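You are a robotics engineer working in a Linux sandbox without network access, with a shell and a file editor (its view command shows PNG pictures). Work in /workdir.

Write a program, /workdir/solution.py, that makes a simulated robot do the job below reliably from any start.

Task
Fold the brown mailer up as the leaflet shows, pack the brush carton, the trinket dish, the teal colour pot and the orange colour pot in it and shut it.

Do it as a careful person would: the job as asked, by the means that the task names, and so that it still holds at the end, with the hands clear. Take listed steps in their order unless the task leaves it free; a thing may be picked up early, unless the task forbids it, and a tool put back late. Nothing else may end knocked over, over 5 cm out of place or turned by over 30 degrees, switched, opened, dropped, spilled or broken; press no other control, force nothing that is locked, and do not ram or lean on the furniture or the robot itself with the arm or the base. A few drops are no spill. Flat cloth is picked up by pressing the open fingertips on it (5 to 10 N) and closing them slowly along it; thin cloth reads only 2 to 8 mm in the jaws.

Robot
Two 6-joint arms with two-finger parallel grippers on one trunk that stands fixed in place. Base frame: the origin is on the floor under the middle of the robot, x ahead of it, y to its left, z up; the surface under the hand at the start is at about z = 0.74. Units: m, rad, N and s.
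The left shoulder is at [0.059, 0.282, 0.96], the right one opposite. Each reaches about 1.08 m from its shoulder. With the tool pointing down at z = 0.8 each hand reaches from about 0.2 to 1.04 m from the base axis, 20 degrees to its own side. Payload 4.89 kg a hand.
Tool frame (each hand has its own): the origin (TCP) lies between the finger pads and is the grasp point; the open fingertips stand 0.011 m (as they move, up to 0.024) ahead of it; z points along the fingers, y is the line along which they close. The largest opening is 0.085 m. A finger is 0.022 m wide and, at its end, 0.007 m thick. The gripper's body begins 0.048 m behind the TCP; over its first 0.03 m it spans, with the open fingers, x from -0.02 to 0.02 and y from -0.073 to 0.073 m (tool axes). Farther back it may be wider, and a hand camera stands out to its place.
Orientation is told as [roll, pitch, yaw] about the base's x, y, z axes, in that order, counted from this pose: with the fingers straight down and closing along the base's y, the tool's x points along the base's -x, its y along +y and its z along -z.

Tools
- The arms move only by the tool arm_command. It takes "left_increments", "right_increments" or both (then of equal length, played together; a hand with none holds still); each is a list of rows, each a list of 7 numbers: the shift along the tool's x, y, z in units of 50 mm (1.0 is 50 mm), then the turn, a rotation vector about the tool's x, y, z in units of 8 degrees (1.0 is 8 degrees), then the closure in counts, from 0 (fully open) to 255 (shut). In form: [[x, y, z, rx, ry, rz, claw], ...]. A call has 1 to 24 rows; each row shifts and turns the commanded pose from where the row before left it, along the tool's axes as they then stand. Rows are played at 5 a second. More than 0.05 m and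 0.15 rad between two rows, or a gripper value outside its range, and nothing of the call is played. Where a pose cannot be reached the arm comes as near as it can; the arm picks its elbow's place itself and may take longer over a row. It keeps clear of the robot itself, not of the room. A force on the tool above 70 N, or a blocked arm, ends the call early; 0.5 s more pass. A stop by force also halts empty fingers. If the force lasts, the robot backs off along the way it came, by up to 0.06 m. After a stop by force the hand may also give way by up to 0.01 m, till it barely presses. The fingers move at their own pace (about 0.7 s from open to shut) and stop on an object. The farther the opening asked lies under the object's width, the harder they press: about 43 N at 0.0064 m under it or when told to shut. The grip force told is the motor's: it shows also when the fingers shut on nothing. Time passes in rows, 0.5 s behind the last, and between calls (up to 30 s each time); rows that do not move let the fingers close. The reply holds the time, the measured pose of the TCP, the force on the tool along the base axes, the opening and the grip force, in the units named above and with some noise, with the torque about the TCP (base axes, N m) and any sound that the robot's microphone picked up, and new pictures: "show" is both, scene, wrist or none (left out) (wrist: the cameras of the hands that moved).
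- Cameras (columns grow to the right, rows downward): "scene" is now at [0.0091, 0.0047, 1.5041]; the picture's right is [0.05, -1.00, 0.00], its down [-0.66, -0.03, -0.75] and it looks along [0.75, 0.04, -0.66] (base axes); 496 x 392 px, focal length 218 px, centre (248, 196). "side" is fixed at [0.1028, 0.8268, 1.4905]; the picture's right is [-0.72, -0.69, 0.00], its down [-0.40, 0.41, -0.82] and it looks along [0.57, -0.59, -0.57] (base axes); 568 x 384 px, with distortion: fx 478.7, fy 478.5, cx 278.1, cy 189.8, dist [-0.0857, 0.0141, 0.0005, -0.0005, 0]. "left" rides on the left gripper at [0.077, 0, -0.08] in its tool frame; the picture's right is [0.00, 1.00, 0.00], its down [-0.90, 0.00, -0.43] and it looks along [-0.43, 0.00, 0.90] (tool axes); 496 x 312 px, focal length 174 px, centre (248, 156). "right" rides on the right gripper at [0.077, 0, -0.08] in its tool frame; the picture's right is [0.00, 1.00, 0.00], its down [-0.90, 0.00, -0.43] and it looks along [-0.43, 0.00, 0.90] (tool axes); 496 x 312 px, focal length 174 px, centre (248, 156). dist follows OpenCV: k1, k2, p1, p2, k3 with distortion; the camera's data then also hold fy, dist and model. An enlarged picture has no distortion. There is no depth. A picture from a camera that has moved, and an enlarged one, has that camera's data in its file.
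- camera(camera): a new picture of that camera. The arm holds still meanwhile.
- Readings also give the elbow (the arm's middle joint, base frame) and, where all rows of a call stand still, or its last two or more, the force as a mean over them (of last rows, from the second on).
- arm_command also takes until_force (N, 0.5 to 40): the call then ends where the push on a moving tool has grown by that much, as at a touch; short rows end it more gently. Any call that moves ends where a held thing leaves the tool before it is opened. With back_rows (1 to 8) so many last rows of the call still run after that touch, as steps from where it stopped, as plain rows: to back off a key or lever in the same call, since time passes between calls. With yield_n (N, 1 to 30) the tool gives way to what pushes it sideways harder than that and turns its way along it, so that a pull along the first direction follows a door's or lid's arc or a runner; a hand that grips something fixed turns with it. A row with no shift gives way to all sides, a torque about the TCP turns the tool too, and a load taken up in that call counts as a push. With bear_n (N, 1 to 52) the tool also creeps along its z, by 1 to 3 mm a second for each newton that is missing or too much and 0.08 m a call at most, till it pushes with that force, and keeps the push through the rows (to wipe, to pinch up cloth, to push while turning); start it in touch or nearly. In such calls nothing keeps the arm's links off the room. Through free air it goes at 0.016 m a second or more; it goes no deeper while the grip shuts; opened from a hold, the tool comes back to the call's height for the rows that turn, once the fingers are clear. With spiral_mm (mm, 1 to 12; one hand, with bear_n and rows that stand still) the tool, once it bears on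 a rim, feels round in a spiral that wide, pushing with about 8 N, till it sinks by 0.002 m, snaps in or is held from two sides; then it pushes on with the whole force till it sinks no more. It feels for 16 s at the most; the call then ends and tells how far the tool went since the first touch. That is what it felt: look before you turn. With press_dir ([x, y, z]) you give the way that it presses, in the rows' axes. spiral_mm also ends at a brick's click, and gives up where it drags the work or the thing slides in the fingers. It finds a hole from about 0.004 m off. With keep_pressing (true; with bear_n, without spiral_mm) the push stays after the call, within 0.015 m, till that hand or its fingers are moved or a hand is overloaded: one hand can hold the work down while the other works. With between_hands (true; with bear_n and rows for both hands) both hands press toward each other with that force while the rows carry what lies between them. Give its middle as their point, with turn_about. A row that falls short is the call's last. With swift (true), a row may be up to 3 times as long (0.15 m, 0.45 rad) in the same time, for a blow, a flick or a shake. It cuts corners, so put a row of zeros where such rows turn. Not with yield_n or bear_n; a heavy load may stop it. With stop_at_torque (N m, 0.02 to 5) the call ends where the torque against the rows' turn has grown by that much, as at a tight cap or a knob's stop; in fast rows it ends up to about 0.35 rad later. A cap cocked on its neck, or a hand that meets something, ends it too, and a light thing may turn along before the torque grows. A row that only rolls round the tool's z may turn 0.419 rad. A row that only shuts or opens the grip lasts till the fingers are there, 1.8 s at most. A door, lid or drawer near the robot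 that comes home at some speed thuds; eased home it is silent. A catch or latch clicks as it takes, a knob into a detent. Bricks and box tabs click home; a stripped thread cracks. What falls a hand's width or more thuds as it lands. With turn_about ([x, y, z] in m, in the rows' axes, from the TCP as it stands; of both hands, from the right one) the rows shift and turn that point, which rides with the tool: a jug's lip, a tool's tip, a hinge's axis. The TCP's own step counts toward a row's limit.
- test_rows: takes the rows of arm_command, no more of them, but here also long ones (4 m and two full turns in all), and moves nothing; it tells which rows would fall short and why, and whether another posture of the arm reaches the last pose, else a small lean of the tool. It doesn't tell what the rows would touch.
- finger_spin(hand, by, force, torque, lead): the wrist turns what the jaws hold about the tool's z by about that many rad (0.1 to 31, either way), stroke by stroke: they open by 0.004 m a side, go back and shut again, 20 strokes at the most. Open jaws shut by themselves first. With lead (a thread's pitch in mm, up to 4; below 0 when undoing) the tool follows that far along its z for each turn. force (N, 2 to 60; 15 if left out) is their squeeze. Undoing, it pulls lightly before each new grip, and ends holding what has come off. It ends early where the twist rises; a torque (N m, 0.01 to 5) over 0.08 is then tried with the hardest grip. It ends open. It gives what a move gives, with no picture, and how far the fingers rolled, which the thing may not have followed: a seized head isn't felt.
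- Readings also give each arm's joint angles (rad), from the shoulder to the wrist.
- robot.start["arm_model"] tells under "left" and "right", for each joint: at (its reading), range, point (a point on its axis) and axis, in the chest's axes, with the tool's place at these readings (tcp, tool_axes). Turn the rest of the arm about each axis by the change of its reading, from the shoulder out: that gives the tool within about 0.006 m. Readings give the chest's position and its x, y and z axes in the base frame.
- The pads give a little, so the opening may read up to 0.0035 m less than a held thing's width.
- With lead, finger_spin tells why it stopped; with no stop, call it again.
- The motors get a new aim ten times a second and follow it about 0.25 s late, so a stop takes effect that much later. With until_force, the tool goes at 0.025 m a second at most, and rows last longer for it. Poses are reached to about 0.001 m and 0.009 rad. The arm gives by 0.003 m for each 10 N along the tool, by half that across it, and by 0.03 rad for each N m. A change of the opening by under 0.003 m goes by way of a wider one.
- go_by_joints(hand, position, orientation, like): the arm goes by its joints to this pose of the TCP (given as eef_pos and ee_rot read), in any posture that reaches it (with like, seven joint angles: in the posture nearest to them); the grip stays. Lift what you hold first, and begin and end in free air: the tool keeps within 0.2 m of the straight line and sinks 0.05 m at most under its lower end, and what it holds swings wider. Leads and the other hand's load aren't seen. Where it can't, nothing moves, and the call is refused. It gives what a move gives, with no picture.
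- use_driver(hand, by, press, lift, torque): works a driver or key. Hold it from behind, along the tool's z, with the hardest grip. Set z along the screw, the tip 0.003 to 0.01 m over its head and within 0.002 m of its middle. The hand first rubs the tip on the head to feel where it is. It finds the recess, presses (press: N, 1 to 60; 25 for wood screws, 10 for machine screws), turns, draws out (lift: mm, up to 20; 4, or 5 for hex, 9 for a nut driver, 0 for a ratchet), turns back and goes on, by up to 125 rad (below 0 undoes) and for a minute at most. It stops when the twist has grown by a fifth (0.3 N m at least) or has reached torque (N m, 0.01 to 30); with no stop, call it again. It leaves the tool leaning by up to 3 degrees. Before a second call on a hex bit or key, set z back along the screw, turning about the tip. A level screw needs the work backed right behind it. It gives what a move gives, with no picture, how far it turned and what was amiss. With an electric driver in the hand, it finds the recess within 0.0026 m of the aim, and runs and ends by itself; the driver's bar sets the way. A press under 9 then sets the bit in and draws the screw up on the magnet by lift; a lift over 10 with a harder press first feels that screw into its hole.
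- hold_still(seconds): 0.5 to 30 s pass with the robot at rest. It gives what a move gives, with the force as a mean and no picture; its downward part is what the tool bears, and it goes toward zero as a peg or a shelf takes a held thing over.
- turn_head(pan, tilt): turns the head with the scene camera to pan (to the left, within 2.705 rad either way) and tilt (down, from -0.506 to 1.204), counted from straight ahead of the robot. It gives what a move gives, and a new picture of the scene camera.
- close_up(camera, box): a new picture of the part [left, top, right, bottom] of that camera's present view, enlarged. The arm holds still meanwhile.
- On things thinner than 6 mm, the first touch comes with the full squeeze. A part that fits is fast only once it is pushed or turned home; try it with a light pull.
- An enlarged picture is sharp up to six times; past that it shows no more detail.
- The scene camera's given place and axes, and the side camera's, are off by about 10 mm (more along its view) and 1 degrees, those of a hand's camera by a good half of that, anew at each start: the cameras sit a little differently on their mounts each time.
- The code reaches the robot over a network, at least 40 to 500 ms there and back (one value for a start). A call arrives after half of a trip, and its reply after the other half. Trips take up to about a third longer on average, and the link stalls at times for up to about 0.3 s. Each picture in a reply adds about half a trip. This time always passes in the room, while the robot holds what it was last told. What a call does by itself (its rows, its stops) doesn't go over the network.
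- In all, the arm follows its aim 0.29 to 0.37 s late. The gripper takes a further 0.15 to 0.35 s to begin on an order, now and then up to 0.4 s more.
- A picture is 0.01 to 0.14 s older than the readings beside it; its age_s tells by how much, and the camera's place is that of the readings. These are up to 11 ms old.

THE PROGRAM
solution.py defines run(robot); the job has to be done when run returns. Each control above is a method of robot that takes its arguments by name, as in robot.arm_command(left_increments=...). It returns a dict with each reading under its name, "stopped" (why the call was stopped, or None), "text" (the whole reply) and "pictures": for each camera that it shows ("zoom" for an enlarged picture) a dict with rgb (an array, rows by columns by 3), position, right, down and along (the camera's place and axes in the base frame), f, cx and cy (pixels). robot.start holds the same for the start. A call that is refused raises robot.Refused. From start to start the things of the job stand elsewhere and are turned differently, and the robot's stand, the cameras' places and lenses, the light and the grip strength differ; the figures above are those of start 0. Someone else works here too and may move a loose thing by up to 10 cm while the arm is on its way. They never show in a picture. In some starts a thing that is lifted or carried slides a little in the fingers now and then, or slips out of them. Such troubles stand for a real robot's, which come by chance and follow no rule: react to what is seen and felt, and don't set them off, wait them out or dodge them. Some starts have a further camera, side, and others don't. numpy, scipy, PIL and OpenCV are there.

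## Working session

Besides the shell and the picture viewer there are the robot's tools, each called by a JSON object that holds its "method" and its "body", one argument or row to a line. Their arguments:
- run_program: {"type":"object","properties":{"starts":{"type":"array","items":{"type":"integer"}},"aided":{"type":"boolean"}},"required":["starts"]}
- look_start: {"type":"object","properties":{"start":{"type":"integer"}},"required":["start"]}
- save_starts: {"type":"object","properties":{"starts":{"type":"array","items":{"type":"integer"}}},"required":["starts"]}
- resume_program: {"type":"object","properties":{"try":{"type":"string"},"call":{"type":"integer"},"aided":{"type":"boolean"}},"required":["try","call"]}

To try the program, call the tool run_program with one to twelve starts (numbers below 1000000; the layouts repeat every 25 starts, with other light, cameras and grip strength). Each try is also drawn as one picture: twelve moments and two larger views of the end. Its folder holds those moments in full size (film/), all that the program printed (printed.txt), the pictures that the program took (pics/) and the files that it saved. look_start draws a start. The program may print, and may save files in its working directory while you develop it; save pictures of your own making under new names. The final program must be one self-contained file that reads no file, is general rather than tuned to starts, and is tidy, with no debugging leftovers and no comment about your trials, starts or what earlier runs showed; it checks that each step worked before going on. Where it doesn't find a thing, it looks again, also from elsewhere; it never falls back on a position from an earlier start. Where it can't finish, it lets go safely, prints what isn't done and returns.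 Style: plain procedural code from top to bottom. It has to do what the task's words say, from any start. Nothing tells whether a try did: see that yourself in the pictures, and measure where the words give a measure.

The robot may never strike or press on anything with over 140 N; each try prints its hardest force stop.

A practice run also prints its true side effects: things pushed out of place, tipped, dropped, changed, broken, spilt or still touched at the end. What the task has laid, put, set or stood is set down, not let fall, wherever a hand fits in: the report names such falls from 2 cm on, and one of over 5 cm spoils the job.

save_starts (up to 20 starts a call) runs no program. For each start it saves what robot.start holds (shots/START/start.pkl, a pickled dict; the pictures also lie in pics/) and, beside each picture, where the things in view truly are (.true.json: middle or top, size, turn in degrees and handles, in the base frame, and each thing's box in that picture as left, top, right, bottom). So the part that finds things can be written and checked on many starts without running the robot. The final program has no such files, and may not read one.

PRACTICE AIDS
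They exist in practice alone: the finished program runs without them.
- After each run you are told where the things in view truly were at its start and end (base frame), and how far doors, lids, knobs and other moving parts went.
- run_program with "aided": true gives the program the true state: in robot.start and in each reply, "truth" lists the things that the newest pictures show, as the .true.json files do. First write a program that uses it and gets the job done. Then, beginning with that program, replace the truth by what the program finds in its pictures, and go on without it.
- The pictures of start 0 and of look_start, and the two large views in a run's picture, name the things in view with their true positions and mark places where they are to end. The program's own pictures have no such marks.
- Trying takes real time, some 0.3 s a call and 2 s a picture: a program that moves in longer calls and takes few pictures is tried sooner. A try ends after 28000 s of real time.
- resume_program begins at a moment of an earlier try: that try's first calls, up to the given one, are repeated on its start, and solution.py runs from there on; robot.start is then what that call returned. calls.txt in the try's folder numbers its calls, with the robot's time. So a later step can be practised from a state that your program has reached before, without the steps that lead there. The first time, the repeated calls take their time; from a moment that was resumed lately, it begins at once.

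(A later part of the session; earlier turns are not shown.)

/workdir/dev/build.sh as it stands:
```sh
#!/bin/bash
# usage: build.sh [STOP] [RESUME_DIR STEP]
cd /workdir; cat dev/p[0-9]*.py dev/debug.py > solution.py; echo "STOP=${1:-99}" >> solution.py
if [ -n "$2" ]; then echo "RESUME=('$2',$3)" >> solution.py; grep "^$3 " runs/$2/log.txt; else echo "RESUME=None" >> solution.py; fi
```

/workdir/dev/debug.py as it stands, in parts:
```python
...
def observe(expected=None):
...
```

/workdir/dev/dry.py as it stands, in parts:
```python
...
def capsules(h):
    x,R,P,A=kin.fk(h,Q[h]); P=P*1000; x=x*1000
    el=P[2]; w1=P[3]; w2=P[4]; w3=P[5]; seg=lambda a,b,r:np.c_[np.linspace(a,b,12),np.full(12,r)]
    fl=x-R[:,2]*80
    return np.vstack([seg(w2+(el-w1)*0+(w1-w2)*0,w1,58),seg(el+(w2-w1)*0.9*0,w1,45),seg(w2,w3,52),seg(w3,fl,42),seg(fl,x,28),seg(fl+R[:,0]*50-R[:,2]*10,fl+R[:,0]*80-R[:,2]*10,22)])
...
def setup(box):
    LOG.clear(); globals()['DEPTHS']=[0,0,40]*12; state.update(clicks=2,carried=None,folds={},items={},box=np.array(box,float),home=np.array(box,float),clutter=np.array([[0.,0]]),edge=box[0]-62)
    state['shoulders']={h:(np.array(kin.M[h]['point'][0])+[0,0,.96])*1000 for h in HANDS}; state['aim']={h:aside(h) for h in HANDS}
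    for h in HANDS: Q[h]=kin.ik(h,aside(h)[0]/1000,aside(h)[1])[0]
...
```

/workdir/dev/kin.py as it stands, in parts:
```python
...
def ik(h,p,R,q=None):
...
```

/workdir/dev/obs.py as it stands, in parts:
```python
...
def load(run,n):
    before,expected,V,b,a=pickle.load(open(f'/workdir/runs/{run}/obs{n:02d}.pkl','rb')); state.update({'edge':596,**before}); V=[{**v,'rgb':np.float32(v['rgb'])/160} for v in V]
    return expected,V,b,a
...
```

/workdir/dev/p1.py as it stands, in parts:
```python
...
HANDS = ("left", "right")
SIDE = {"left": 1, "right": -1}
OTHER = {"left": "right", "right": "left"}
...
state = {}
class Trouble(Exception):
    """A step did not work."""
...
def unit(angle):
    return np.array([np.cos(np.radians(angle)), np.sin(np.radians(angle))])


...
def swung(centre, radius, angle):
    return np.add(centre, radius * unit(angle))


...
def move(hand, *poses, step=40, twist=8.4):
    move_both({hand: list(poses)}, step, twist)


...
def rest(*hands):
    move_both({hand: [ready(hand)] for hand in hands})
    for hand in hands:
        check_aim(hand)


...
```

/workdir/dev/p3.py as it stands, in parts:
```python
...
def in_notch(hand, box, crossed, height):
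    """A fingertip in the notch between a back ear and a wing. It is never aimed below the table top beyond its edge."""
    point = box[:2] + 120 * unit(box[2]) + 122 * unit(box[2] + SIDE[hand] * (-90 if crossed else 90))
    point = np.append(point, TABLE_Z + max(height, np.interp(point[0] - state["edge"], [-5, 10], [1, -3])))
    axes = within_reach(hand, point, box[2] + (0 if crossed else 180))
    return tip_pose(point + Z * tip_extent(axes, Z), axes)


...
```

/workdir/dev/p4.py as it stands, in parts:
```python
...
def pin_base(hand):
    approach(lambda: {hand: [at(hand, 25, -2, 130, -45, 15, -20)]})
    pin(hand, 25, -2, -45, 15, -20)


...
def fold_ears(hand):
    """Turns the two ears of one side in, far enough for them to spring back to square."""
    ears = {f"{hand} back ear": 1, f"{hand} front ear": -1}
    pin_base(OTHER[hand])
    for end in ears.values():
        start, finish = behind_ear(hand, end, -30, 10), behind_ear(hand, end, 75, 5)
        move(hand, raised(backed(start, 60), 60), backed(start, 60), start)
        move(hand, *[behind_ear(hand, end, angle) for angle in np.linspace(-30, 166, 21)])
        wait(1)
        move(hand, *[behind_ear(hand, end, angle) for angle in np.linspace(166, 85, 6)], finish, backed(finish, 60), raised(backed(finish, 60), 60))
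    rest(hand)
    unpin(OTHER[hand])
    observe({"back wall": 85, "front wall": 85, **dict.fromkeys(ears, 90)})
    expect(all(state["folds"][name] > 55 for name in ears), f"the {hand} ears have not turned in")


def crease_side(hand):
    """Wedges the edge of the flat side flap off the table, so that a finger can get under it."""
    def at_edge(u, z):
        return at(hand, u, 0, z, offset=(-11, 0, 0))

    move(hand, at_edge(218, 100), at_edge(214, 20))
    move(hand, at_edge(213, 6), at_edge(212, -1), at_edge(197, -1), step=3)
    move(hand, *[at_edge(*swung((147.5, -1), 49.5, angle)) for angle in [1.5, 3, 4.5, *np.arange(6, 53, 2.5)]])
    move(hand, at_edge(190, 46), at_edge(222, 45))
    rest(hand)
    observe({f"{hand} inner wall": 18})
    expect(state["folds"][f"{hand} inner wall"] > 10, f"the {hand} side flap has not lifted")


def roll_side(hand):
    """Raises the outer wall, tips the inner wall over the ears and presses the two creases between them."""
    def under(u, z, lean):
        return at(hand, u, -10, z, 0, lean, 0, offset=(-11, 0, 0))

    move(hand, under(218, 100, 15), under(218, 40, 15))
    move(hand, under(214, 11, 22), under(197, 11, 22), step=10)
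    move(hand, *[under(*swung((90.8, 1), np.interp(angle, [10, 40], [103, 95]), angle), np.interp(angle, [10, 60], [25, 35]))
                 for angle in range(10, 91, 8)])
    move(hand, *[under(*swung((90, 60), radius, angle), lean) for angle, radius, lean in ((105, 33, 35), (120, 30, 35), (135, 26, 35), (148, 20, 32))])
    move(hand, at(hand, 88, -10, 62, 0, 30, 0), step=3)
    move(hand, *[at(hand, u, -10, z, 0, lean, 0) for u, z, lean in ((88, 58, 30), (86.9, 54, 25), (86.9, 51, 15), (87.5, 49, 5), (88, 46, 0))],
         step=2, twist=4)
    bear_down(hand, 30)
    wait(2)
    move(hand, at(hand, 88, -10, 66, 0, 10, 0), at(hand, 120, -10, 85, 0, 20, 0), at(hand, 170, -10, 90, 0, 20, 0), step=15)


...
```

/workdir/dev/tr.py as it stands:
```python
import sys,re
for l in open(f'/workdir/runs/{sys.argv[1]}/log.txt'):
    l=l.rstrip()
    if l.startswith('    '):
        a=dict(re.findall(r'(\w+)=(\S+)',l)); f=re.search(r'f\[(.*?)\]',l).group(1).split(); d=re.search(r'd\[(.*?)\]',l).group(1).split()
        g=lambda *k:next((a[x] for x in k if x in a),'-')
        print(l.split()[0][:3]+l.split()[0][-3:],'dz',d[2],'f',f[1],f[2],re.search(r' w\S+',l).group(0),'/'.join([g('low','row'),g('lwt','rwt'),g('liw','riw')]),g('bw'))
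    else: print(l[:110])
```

View /workdir/view/m.png

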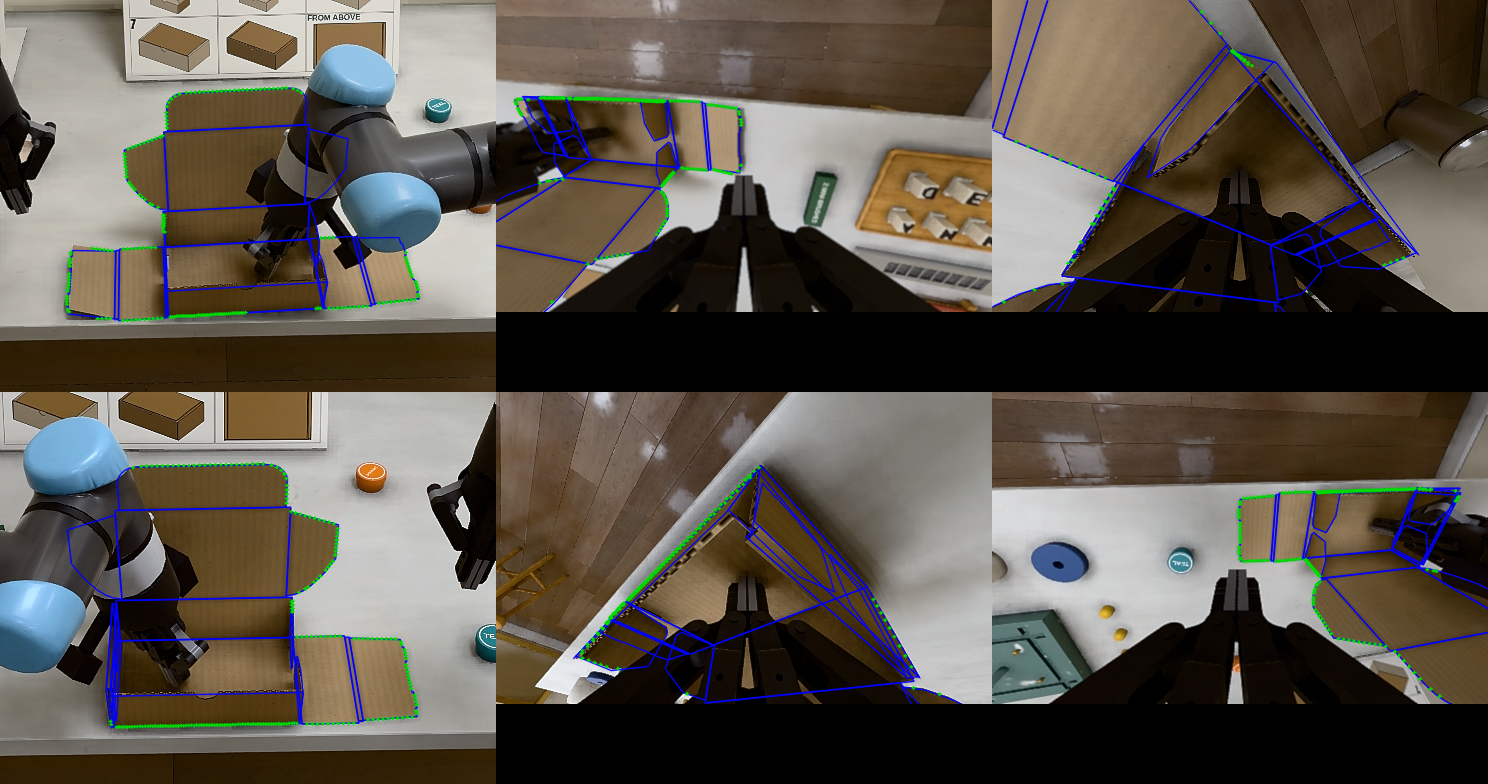

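```bash
cd /workdir/dev && python - <<'E'
s=open('p4.py').read()
a=s.index("    move(hand, at_edge(218, 100)"); b=s.index("def roll_side")
s=s[:a]+'''    for radius in (49.5, 48, 46.5):
        move(hand, at_edge(218, 100), at_edge(214, 20))
        move(hand, at_edge(213, 6), at_edge(212, -1), at_edge(147.5 + radius, -1), step=3)
        move(hand, *[at_edge(*swung((147.5, -1), radius, angle)) for angle in [1.5, 3, 4.5, *np.arange(6, 56, 2.5)]])
        move(hand, at_edge(190, 48), at_edge(222, 45))
        rest(hand)
        observe({f"{hand} inner wall": 20})
        if state["folds"][f"{hand} inner wall"] > 5:
            return
    raise Trouble(f"the {hand} side flap has not lifted")


'''+s[b:]
s=s.replace('''    pin_base(OTHER[hand])
    crease_side(hand)
    roll_side(hand)
''','''    pin_base(OTHER[hand])
    if state["folds"].setdefault(f"{hand} outer wall", 0) < 25:
        crease_side(hand)
        roll_side(hand)
''')
open('p4.py','w').write(s)
E
./build.sh 9 046_start3 7 >/dev/null
```

```text
(no output)
```

{"method": "resume_program", "body": {
  "try": "046_start3",
  "call": 217,
  "aided": true
}}

```text
start 3: the program ran to its end; ended at 495 s after 134 calls; force stops 0; side effects: none; picture: runs/049_start3/film.png
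truly, at the start (base frame, m): brown mailer middle [0.86, -0.097, 0.741], turned 88.0 degrees; brush carton middle [0.964, 0.169, 0.749], turned 20.0 degrees; brown mailer inside top [0.856, -0.097, 0.742], turned 88.0 degrees; trinket dish middle [0.889, 0.25, 0.75], turned -95.0 degrees; colour pot middle [1.023, -0.34, 0.75], turned -57.0 degrees; colour pot middle [0.831, -0.352, 0.75], turned 15.0 degrees; pouring collar middle [0.74, -0.55, 0.746], turned -90.0 degrees; mould key middle [0.835, -0.523, 0.748], turned -90.0 degrees; plaster cup model middle [0.735, -0.645, 0.766], turned -90.0 degrees; brown mailer left lid wing middle [0.69, -0.193, 0.741], turned to 0.0 degrees (shut 90.0, open 0.0); brown mailer left inner wall middle [0.854, -0.273, 0.741], turned to 0.0 degrees (shut 90.0, open 0.0); mould key middle [0.89, -0.518, 0.748], turned -90.0 degrees; brown mailer left back ear middle [0.775, -0.207, 0.741], turned to 0.0 degrees (shut 90.0, open 0.0); brown mailer left wall top middle [0.855, -0.244, 0.741], turned to 0.0 degrees (shut 90.0, open 0.0); brown mailer right lid wing middle [0.697, 0.012, 0.741], turned to 0.0 degrees (shut 90.0, open 0.0); brown mailer left outer wall middle [0.856, -0.215, 0.741], turned to -0.0 degrees (shut 90.0, open 0.0)
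truly, at the end (base frame, m): brown mailer middle [0.714, -0.04, 0.741], turned -87.0 degrees; brush carton middle [0.784, 0.291, 0.749], turned 0.0 degrees; brown mailer inside top [0.718, -0.04, 0.742], turned -87.0 degrees; trinket dish middle [0.935, 0.251, 0.75], turned -50.0 degrees; colour pot middle [1.023, -0.34, 0.75], turned -57.0 degrees; colour pot middle [0.831, -0.352, 0.75], turned 15.0 degrees; brown mailer right lid wing middle [0.781, -0.139, 0.852], turned to 3.9 degrees (shut 90.0, open 0.0); brown mailer left lid wing middle [0.771, 0.066, 0.852], turned to 0.7 degrees (shut 90.0, open 0.0); brown mailer right wall top middle [0.718, -0.129, 0.795], turned to 89.1 degrees (shut 90.0, open 0.0); brown mailer left wall top middle [0.709, 0.049, 0.795], turned to 88.8 degrees (shut 90.0, open 0.0); brown mailer right outer wall middle [0.718, -0.131, 0.768], turned to 89.5 degrees (shut 90.0, open 0.0); brown mailer left outer wall middle [0.709, 0.051, 0.768], turned to 89.5 degrees (shut 90.0, open 0.0); brown mailer right front ear middle [0.685, -0.13, 0.768], turned to 89.5 degrees (shut 90.0, open 0.0); brown mailer left front ear middle [0.676, 0.047, 0.768], turned to 89.5 degrees (shut 90.0, open 0.0); brown mailer right inner wall middle [0.718, -0.126, 0.769], turned to 90.1 degrees (shut 90.0, open 0.0); brown mailer left inner wall middle [0.709, 0.046, 0.769], turned to 90.5 degrees (shut 90.0, open 0.0)
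truly, parts that move: brown mailer left lid wing turns from 90 (shut) to 0 (open) degrees: 0 at the start, 0 to 0.9 on the way, 0.7 at the end; brown mailer left inner wall turns from 90 (shut) to 0 (open) degrees: 0 at the start, 0 to 101.6 on the way, 90.5 at the end; brown mailer left back ear turns from 90 (shut) to 0 (open) degrees: 0 at the start, 0 to 93.9 on the way, 89.5 at the end; brown mailer left wall top turns from 90 (shut) to 0 (open) degrees: 0 at the start, 0 to 101.2 on the way, 88.8 at the end; brown mailer right lid wing turns from 90 (shut) to 0 (open) degrees: 0 at the start, 0 to 3.9 on the way, 3.9 at the end; brown mailer left outer wall turns from 90 (shut) to 0 (open) degrees: -0 at the start, -0.1 to 90.5 on the way, 89.5 at the end; brown mailer right inner wall turns from 90 (shut) to 0 (open) degrees: -0 at the start, -0 to 96.7 on the way, 90.1 at the end; brown mailer right wall top turns from 90 (shut) to 0 (open) degrees: 0.2 at the start, 0.1 to 100.3 on the way, 89.1 at the end
```

```bash
cd /workdir; python dev/tr.py 049_start3
```

```text
7 fold_side('left',) #217 t0
  o20 #221 approach s0.92 [712.8 -39.4   2.9] e[ 0.2 -0.3 -0.1] (fw 86)
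  o21 #231 crease_side s0.82 [714.  -40.2   3. ] e[ 0.9 -0.2 -0.1] liw=9 (fw 86)
rol083 dz 1.9 f -0.6 0.  w0.0 -/0/20 82
rol084 dz 0.5 f -1.5 0.5  w0.0 0/0/20 82
rol085 dz 1. f -0.4 0.3  w0.0 70/9/39 82
rol087 dz 2.2 f 0.4 1.4  w0.0 90/11/41 82
rol088 dz 1.8 f 1.1 1.8  w0.0 90/11/41 82
rol089 dz 10.5 f 0.9 18.1  w0.0 87/81/18 82
bea924 dz 14.8 f -0.6 27.1  w0.0 89/83/14 83
bea924 dz 15.8 f -1.9 28.8  w0.0 88/85/13 83
rol093 dz 1.6 f 0.7 -0.2  w0.0 49/49/20 84
clo101 dz 0.7 f -0.4 -0.2  w37.7 49/49/20 84
clo102 dz 1.4 f 1.4 -0.3  w37.7 88/51/23 84
clo103 dz 1.9 f 0.3 -0.2  w24.5 89/98/53 86
clo105 dz 6.5 f 1. 9.5  w17.0 90/101/61 86
clo105 dz 6.2 f -4.1 9.8  w15.6 89/94/71 86
clo105 dz 6.3 f 3.2 10.9  w6.6 90/79/101 86
clo105 dz 6.1 f 2.7 9.1  w6.6 90/80/101 86
clo107 dz 1.9 f 0.3 0.1  w33.9 90/81/98 86
clo108 dz 1.7 f 0.2 0.2  w70.2 90/82/97 86
clo109 dz 0.6 f -0.9 -0.6  w70.2 90/82/97 86
loc115 dz 2.3 f -0.5 0.4  w0.1 90/82/97 86
loc117 dz 2.2 f 0.7 0.3  w0.1 90/82/97 86
   !! #275 lock_side:1118  heard: click, click
loc118 dz 4.9 f 0.2 4.  w0.1 90/89/90 86
loc122 dz 3.1 f -0.6 0.2  w0.1 -/89/90 86
  o22 #284 fold_side s0.85 [713.7 -40.3   2.8] e[ 0.4 -0.3 -0.1] low=89/90 bw=87 lid=-1
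8 fold_side('right',) #284 t412
  o23 #288 approach s0.76 [713.3 -40.3   2.9] e[ 0.2 -0.4  0. ] (fw 86)
  o24 #298 crease_side s0.72 [714.2 -39.9   2.8] e[ 0.2  0.1 -0.2] riw=18 (fw 86)
rol083 dz -0.8 f -0.3 0.4  w0.0 -/0/19 86
rol084 dz -0.6 f -0.9 0.  w0.0 0/0/19 86
rol085 dz -0.1 f 0.1 1.2  w0.0 -/10/38 86
rol087 dz 0.7 f -0.2 2.5  w0.0 90/12/42 86
rol088 dz 0.5 f -0.5 2.1  w0.0 91/12/40 86
rol089 dz 9.5 f -0.3 20.1  w0.0 88/92/17 -
bea924 dz 13.3 f -1.5 28.3  w0.0 87/94/14 -
rol093 dz -1. f -0.2 0.1  w0.0 -/53/19 86
clo101 dz 0.2 f -0.4 0.3  w38.0 49/53/19 86
clo102 dz -0.6 f -0.1 1.2  w38.0 87/56/22 -
clo103 dz -0.4 f 0.3 1.1  w24.5 90/100/53 -
clo105 dz 0.1 f 0.5 0.6  w16.0 90/83/96 -
clo105 dz 0.7 f -0.9 -0.4  w10.0 90/84/95 -
clo105 dz 0.3 f -3. 0.2  w6.6 90/86/95 -
clo105 dz 0.2 f -3.1 -0.1  w6.6 90/86/95 -
clo107 dz 0.3 f -0.2 0.3  w33.5 90/86/94 -
clo108 dz 0.7 f 0.6 0.1  w70.5 90/86/93 -
clo109 dz 1.5 f 0.1 -1.1  w70.5 -/86/- 86
loc115 dz 1.5 f 0.1 0.  w0.0 -/86/93 86
loc117 dz 0.7 f 0.4 -0.1  w0.0 90/86/93 86
   !! #342 lock_side:1118  heard: click, click
loc118 dz 5. f 0.6 6.7  w0.0 89/89/90 86
loc122 dz 0.5 f -0.5 -0.1  w0.0 -/89/- 86
  o25 #351 fold_side s0.85 [714.  -40.    2.9] e[ 0.4 -0.4  0. ] row=90/90 bw=87 lid=-1
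9 pack('teal pot',) #351 t495
end 494.6
```

```bash
cd /workdir; grep -n 'XX\|^10\|^1 \|  in' runs/046_start2/log.txt | cut -c1-140; grep '^  o[4-9] \|XX' runs/046_start6/log.txt | head -5 | cut -c1-120; sed -n '851p' runs/046_start2/solution.py; sed -n '84,86p' runs/046_start6/calls.txt; python - <<'E'
import pickle,numpy as np
s=pickle.load(open('/workdir/runs/046_start4/state11.pkl','rb'))[0]; print(s['items']); s=pickle.load(open('/workdir/runs/046_start4/state11r.pkl','rb'))[0]; print(s['items'])
c=s['clutter']; m=(abs(c[:,0]-708)<20)&(c[:,1]>0); print(c[m,1].min())
E
ls runs/046_start2/pics | grep png | tail -24 | tr '\n' ' '; ls runs/046_start4/pics | grep png | tail -14 | tr '\n' ' '
```

```text
3:1 make_room #33 t52
6:   XX #62 a pose is out of reach [0.0, 46.4] [ 0.1 -0.1  1.1] [ 0.1 -0.8  0.1]
9:   XX #64 a pose is out of reach [0.0, 46.4] [ 0.6  0.4 -0.4] [-0.9  0.  -0.1]
10:1 make_room #66 t94
42:  in tp[-50.3  20.3] | cp[-49.4  19.9  12. ]
43:10 pack('orange pot',) #315 t531
45:  in tp[-50.   20.1] | cp[-49.3  19.8  12. ] cp[-48.3 -21.2  12. ]
46:   XX #337 the orange pot is not in the box [0.1, 0.2] [-0.3 -0.2 -0.2] [-1.5  0.   0.7]
48:10 pack('orange pot',) #339 t569
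  o4 #81 bring_home s0.97 [ 814.1 -204.2  103.9] e[ 0.2  0.9 -0.2]
   XX #86 a pose is out of reach [0.0, 0.2] [-0.5  0.2 -0.4] [-0.6  0.1 -0.8]
   XX #90 a pose is out of reach [0.0, 0.2] [ 0.  -0.1 -0.4] [-0.3 -0.5 -0.3]
   XX #92 a pose is out of reach [0.0, 0.2] [ 0.3 -0.4 -0.1] [ 0.6  0.1 -0.2]
   XX #94 a pose is out of reach [0.0, 0.2] [ 0.1 -0.6 -0.2] [-0.2  0.  -0.4]
    move(hand, raised(aim(hand), 90))
84 150.2 s arm_command
85 152.8 s arm_command
86 154.6 s arm_command
{'brush carton': array([714.25666977, 270.80777233,  11.59217548]), 'trinket dish': array([874.9, 198.9,   0. ])}
{'brush carton': array([708.49312692, 328.22140232,   8.88066006]), 'trinket dish': array([874.9, 198.9,   0. ])}
354.0
341_zoom.png 342_zoom.png 344_right.png 349_zoom.png 350_left.png 351_right.png 360_right.png 363_zoom.png 364_zoom.png 365_zoom.png 368_right.png 372_zoom.png 373_left.png 374_right.png 383_right.png 389_zoom.png 390_zoom.png 391_zoom.png 393_right.png 399_right.png 401_right.png 408_right.png 414_right.png 420_right.png 335_zoom.png 336_left.png 337_right.png 347_right.png 350_zoom.png 351_zoom.png 352_zoom.png 354_left.png 360_zoom.png 361_zoom.png 362_zoom.png 366_zoom.png 367_zoom.png 368_zoom.png 
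```

```bash
cd /workdir; python - <<'E'
import cv2,numpy as np
a=cv2.imread('runs/046_start2/pics/383_right.png'); b=cv2.imread('runs/046_start4/pics/354_left.png'); c=cv2.imread('runs/046_start4/pics/360_zoom.png')
cv2.imwrite('view/m.png',np.hstack([a,b,cv2.resize(c,(395,312))]))
E
```

```text
(no output)
```

View /workdir/view/m.png

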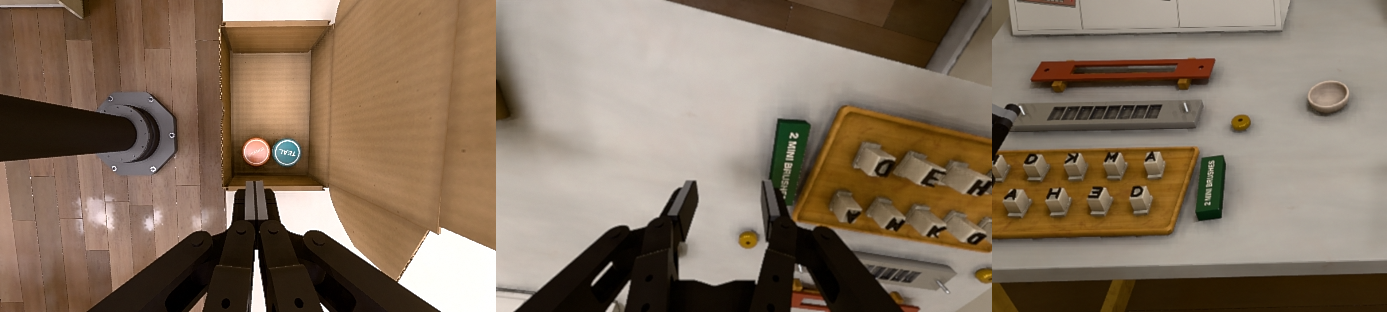

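```bash
cd /workdir; cat > dev/t20.py <<'E'
exec(open('/workdir/dev/dry.py').read().split("if __name__")[0])
def gap(box,crossed,z=0,out=0,back=0):
    for h in HANDS:
        p=in_notch(h,box+Y*SIDE[h]*out,crossed,z); q,err=kin.ik(h,p[0]/1000,p[1],Q[h]); Q[h]=q
    a,b=capsules('left'),capsules('right'); D=(np.linalg.norm(a[:,None,:3]-b[None,:,:3],axis=-1)-a[:,None,3]-b[None,:,3]); return D.min()
for mx,my in ((786,0),(786,-25),(770,0),(750,0),(736,0)):
    for crossed,hd in ((True,77),(True,82),(False,86)):
        setup((707,0,0)); box=np.append(np.array([mx,my])-50*unit(hd),hd)
        print(mx,my,crossed,hd,*[f"z{z}o{o}:{gap(box,crossed,z,o):.0f}" for z,o in ((0,0),(30,0),(90,0),(110,40),(130,60),(130,120),(40,30),(50,60),(70,120))])
E
python dev/t20.py
```

```text
786 0 True 77 z0o0:33 z30o0:33 z90o0:24 z110o40:46 z130o60:63 z130o120:144 z40o30:45 z50o60:73 z70o120:149
786 0 True 82 z0o0:44 z30o0:44 z90o0:35 z110o40:61 z130o60:83 z130o120:165 z40o30:61 z50o60:91 z70o120:165
786 0 False 86 z0o0:32 z30o0:32 z90o0:29 z110o40:87 z130o60:119 z130o120:204 z40o30:74 z50o60:121 z70o120:207
786 -25 True 77 z0o0:24 z30o0:20 z90o0:15 z110o40:41 z130o60:63 z130o120:143 z40o30:39 z50o60:69 z70o120:148
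786 -25 True 82 z0o0:36 z30o0:32 z90o0:27 z110o40:59 z130o60:79 z130o120:161 z40o30:55 z50o60:88 z70o120:167
786 -25 False 86 z0o0:36 z30o0:36 z90o0:31 z110o40:88 z130o60:118 z130o120:204 z40o30:76 z50o60:120 z70o120:208
770 0 True 77 z0o0:47 z30o0:47 z90o0:38 z110o40:58 z130o60:73 z130o120:149 z40o30:57 z50o60:82 z70o120:149
770 0 True 82 z0o0:57 z30o0:57 z90o0:49 z110o40:71 z130o60:92 z130o120:165 z40o30:72 z50o60:95 z70o120:165
770 0 False 86 z0o0:40 z30o0:40 z90o0:37 z110o40:92 z130o60:123 z130o120:209 z40o30:80 z50o60:125 z70o120:212
750 0 True 77 z0o0:66 z30o0:66 z90o0:56 z110o40:69 z130o60:83 z130o120:149 z40o30:65 z50o60:83 z70o120:149
750 0 True 82 z0o0:66 z30o0:67 z90o0:67 z110o40:78 z130o60:95 z130o120:165 z40o30:73 z50o60:95 z70o120:165
750 0 False 86 z0o0:51 z30o0:51 z90o0:49 z110o40:99 z130o60:128 z130o120:215 z40o30:89 z50o60:132 z70o120:216
736 0 True 77 z0o0:65 z30o0:66 z90o0:66 z110o40:69 z130o60:83 z130o120:150 z40o30:66 z50o60:83 z70o120:149
736 0 True 82 z0o0:66 z30o0:67 z90o0:67 z110o40:79 z130o60:95 z130o120:165 z40o30:73 z50o60:95 z70o120:165
736 0 False 86 z0o0:60 z30o0:61 z90o0:55 z110o40:105 z130o60:132 z130o120:217 z40o30:96 z50o60:137 z70o120:217
```

```bash
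cd /workdir/dev && wc -l p*.py debug.py && cat p1.py
```

```text
  259 p1.py
  389 p2.py
  260 p3.py
  228 p4.py
  210 p5.py
   88 debug.py
 1434 total
"""Folds a flat mailer into a box, packs four things in it and shuts it.

Lengths are in mm and angles in degrees. A pose is (TCP position, tool axes, jaw opening).
The mailer's own frame has its origin in the middle of the base panel, v pointing to the lid
and u to the side. In a hand's poses u counts toward that hand's own side, and so do azimuths:
0 is outward, 90 toward the lid, -90 toward the front wall, 180 inward.
"""
import re

import cv2
import numpy as np
from scipy import ndimage
from scipy.spatial import cKDTree
from scipy.spatial.transform import Rotation

HANDS = ("left", "right")
SIDE = {"left": 1, "right": -1}
OTHER = {"left": "right", "right": "left"}
X, Y, Z = np.eye(3)
FINGERS_DOWN = np.diag([-1.0, 1.0, -1.0])
TABLE_Z = 740.0
OPEN = 85.0

state = {}


class Trouble(Exception):
    """A step did not work."""


def expect(condition, complaint):
    if not condition:
        raise Trouble(complaint)


# ---------------------------------------------------------------- geometry

def turn(axis, angle):
    return Rotation.from_rotvec(np.asarray(axis, float) * np.radians(angle)).as_matrix()


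def unit(angle):
    return np.array([np.cos(np.radians(angle)), np.sin(np.radians(angle))])


def level(angle):
    return np.append(unit(angle), 0.0)


def bearing(vector):
    return np.degrees(np.arctan2(vector[1], vector[0]))


def wrap(angle, period=360):
    return (angle + period / 2) % period - period / 2


def tip_length(opening):
    """How far the fingertips stand ahead of the TCP."""
    return np.interp(opening, [0, 21, 42, 64, 85], [23.9, 23.5, 21.5, 17.5, 10.8])


def hand_axes(camera, lean=0, toward=0):
    """Fingers down, the hand's camera on the bearing 'camera', the wrist leaning to the bearing 'toward'."""
    return turn(level(toward + 90), lean) @ turn(Z, camera + 180) @ FINGERS_DOWN


def lean_and_yaw(axes):
    """A hand's orientation as the rotation vector of its lean, with its yaw in the third place."""
    lean = np.cross(Z, -axes[:, 2])
    lean *= np.arctan2(np.linalg.norm(lean), -axes[2, 2]) / (np.linalg.norm(lean) + 1e-12)
    upright = Rotation.from_rotvec(-lean).as_matrix() @ axes
    return np.degrees(lean) + Z * bearing(-upright[:, 0])


def axes_from(angles):
    return Rotation.from_rotvec(np.radians(angles * (1, 1, 0))).as_matrix() @ turn(Z, angles[2]) @ FINGERS_DOWN


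def tip_pose(point, axes, opening=0.0, offset=(0, 0, 0)):
    """The pose that has the middle of the fingertips, plus an offset in tool axes, at a point."""
    return point - axes @ (np.asarray(offset, float) + Z * tip_length(opening)), axes, opening


def raised(pose, height):
    return pose[0] + Z * height, pose[1], pose[2]


def backed(pose, length):
    return pose[0] - pose[1][:, 2] * length, pose[1], pose[2]


def opened(pose, opening):
    return pose[0], pose[1], opening


def swung(centre, radius, angle):
    return np.add(centre, radius * unit(angle))


def box_point(u, v, z=0.0):
    x, y, heading = state["box"]
    return np.array([x, y, TABLE_Z + z]) + v * level(heading) + u * level(heading + 90)


def box_bearing(hand, azimuth):
    return state["box"][2] + SIDE[hand] * (90 - azimuth)


def at(hand, u, v, z, camera=0, lean=0, toward=0, opening=0.0, offset=(0, 0, 0)):
    """A fingertip pose in the mailer's frame, mirrored for the right hand."""
    axes = hand_axes(box_bearing(hand, camera), lean, box_bearing(hand, toward))
    return tip_pose(box_point(SIDE[hand] * u, v, z), axes, opening, offset)


def spare_reach(hand, pose):
    """How much farther the arm could stretch at a pose."""
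    wrist = pose[0] - 242 * pose[1][:, 2] - state["shoulders"][hand]
    elbow_axis = level(bearing(wrist) + 90 + SIDE[hand] * np.degrees(np.arcsin(136 / np.hypot(*wrist[:2]))))
    link = np.cross(elbow_axis, pose[1][:, 2])
    return 814 - np.linalg.norm(np.cross(elbow_axis, wrist + 100 * link / np.linalg.norm(link)))


def within_reach(hand, point, camera):
    """The most upright axes with which a hand's fingertips reach a point; it leans toward its shoulder."""
    options = [hand_axes(camera, lean, bearing(state["shoulders"][hand] - point)) for lean in range(46)]
    return next((axes for axes in options if spare_reach(hand, tip_pose(point, axes)) > 12), options[-1])


def tip_extent(axes, direction):
    """How far the shut fingertips stand out from their middle in a direction."""
    return 11 * abs(direction @ axes[:, 0]) + 7 * abs(direction @ axes[:, 1])


def ready(hand):
    """Beside the box and clear of its flaps, with the camera seeing it from the side."""
    return at(hand, 230, -25, 150, -90, 10, 0)


def viewpoint(target, distance, camera, lean, toward):
    """The pose from which a hand's camera sees a point clear of the fingers."""
    axes = hand_axes(camera, lean, toward)
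    sight = axes @ turn(Y, -14) @ Z
    return target - sight * distance - axes @ np.array([77.0, 0, -80]), axes, 0.0


def aside(hand):
    return tip_pose(np.array([500.0, SIDE[hand] * 430.0, TABLE_Z + 230]), FINGERS_DOWN)


# ---------------------------------------------------------------- motion

def note(reply):
    state["reply"] = reply
    state["clicks"] += sum(line.count("click") for line in reply["text"].split("\n") if line.startswith("heard"))
    return reply


def wait(seconds=0.5):
    note(state["robot"].hold_still(seconds=seconds))


def measured(hand):
    reply = state["reply"]
    axes = Rotation.from_euler("xyz", reply[hand + "_ee_rot"]).as_matrix() @ FINGERS_DOWN
    return np.array(reply[hand + "_eef_pos"]) * 1000, axes, reply[hand + "_width"] * 1000


def jaws(hand):
    return measured(hand)[2]


def force(hand):
    reply = state["reply"]
    return np.array(reply.get(hand + "_mean force", reply[hand + "_wrist_force"]))


def check_aim(hand):
    """After a stop the arm's aim is known only from its readings: each one in free air improves the estimate."""
    state["readings since stop"][hand] += 1
    share = 1 / state["readings since stop"][hand]
    (position, axes, opening), now = aim(hand), measured(hand)
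    twist = Rotation.from_matrix(axes.T @ now[1]).as_rotvec()
    state["aim"][hand] = position + share * (now[0] - position), axes @ Rotation.from_rotvec(share * twist).as_matrix(), opening


def rows_along(start, poses):
    rows = []
    for before, after in zip([start] + poses, poses):
        shift = before[1].T @ (after[0] - before[0]) / 50
        twist = Rotation.from_matrix(before[1].T @ after[1]).as_rotvec() / np.radians(8)
        rows.append([float(n) for n in (*shift, *twist, np.clip(255 * (1 - after[2] / OPEN), 0, 255))])
    return rows


def in_steps(ways, step, twist):
    """Cuts the hands' lists of poses into equally many steps, each short enough for a row.

    A hand turns the way that does not take its camera round the far side, where its last joint ends.
    """
    now = dict(state["aim"])
    steps = {hand: [] for hand in ways}
    for k in range(max(map(len, ways.values()))):
        goal = {hand: way[min(k, len(way) - 1)] for hand, way in ways.items()}
        shift = {hand: goal[hand][0] - now[hand][0] for hand in ways}
        swing = {hand: lean_and_yaw(goal[hand][1]) - lean_and_yaw(now[hand][1]) for hand in ways}
        count = max(max(np.linalg.norm(shift[hand]) / step, (np.hypot(*swing[hand][:2]) + abs(swing[hand][2])) / twist) for hand in ways)
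        count = max(1, int(np.ceil(count - 1e-6)))
        for hand in ways:
            steps[hand] += [(now[hand][0] + shift[hand] * part, axes_from(lean_and_yaw(now[hand][1]) + swing[hand] * part), goal[hand][2])
                            for part in np.arange(1, count + 1) / count]
        now = goal
    return steps


def move_both(ways, step=40, twist=8.4):
    """Takes the hands through their lists of poses. A hand that bears on something bears again after a stop."""
    steps = in_steps(ways, step, twist)
    stops = 0
    while any(steps.values()):
        rows = {hand + "_increments": rows_along(state["aim"][hand], poses[:24]) for hand, poses in steps.items()}
        reply = note(state["robot"].arm_command(**rows))
        if not reply["stopped"] and "out of reach" not in reply["text"]:
            for hand, poses in steps.items():
                state["aim"][hand], steps[hand] = poses[:24][-1], poses[24:]
            continue

        before = dict(state["aim"])
        for hand in HANDS if reply["stopped"] else steps:
            state["aim"][hand] = opened(measured(hand), steps.get(hand, [before[hand]])[0][2])
            state["readings since stop"][hand] = 0
        expect(reply["stopped"], "a pose is out of reach")
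        expect("held thing left" in reply["stopped"], reply["stopped"])
        stops += 1
        expect(stops < 5 and not state["carried"], "what the hand held has slipped out")
        row = int(re.search(r"row (\d+)", reply["stopped"]).group(1))
        steps = in_steps({hand: steps.get(hand, [])[row - 1:] or [before[hand]] for hand in HANDS}, step + 1, 8.5)


def move(hand, *poses, step=40, twist=8.4):
    move_both({hand: list(poses)}, step, twist)


def aim(hand):
    return state["aim"][hand]


def set_jaws(hand, opening):
    move(hand, opened(aim(hand), opening))


def rest(*hands):
    move_both({hand: [ready(hand)] for hand in hands})
    for hand in hands:
        check_aim(hand)


def step_aside():
    move_both({hand: [aside(hand)] for hand in HANDS})
```

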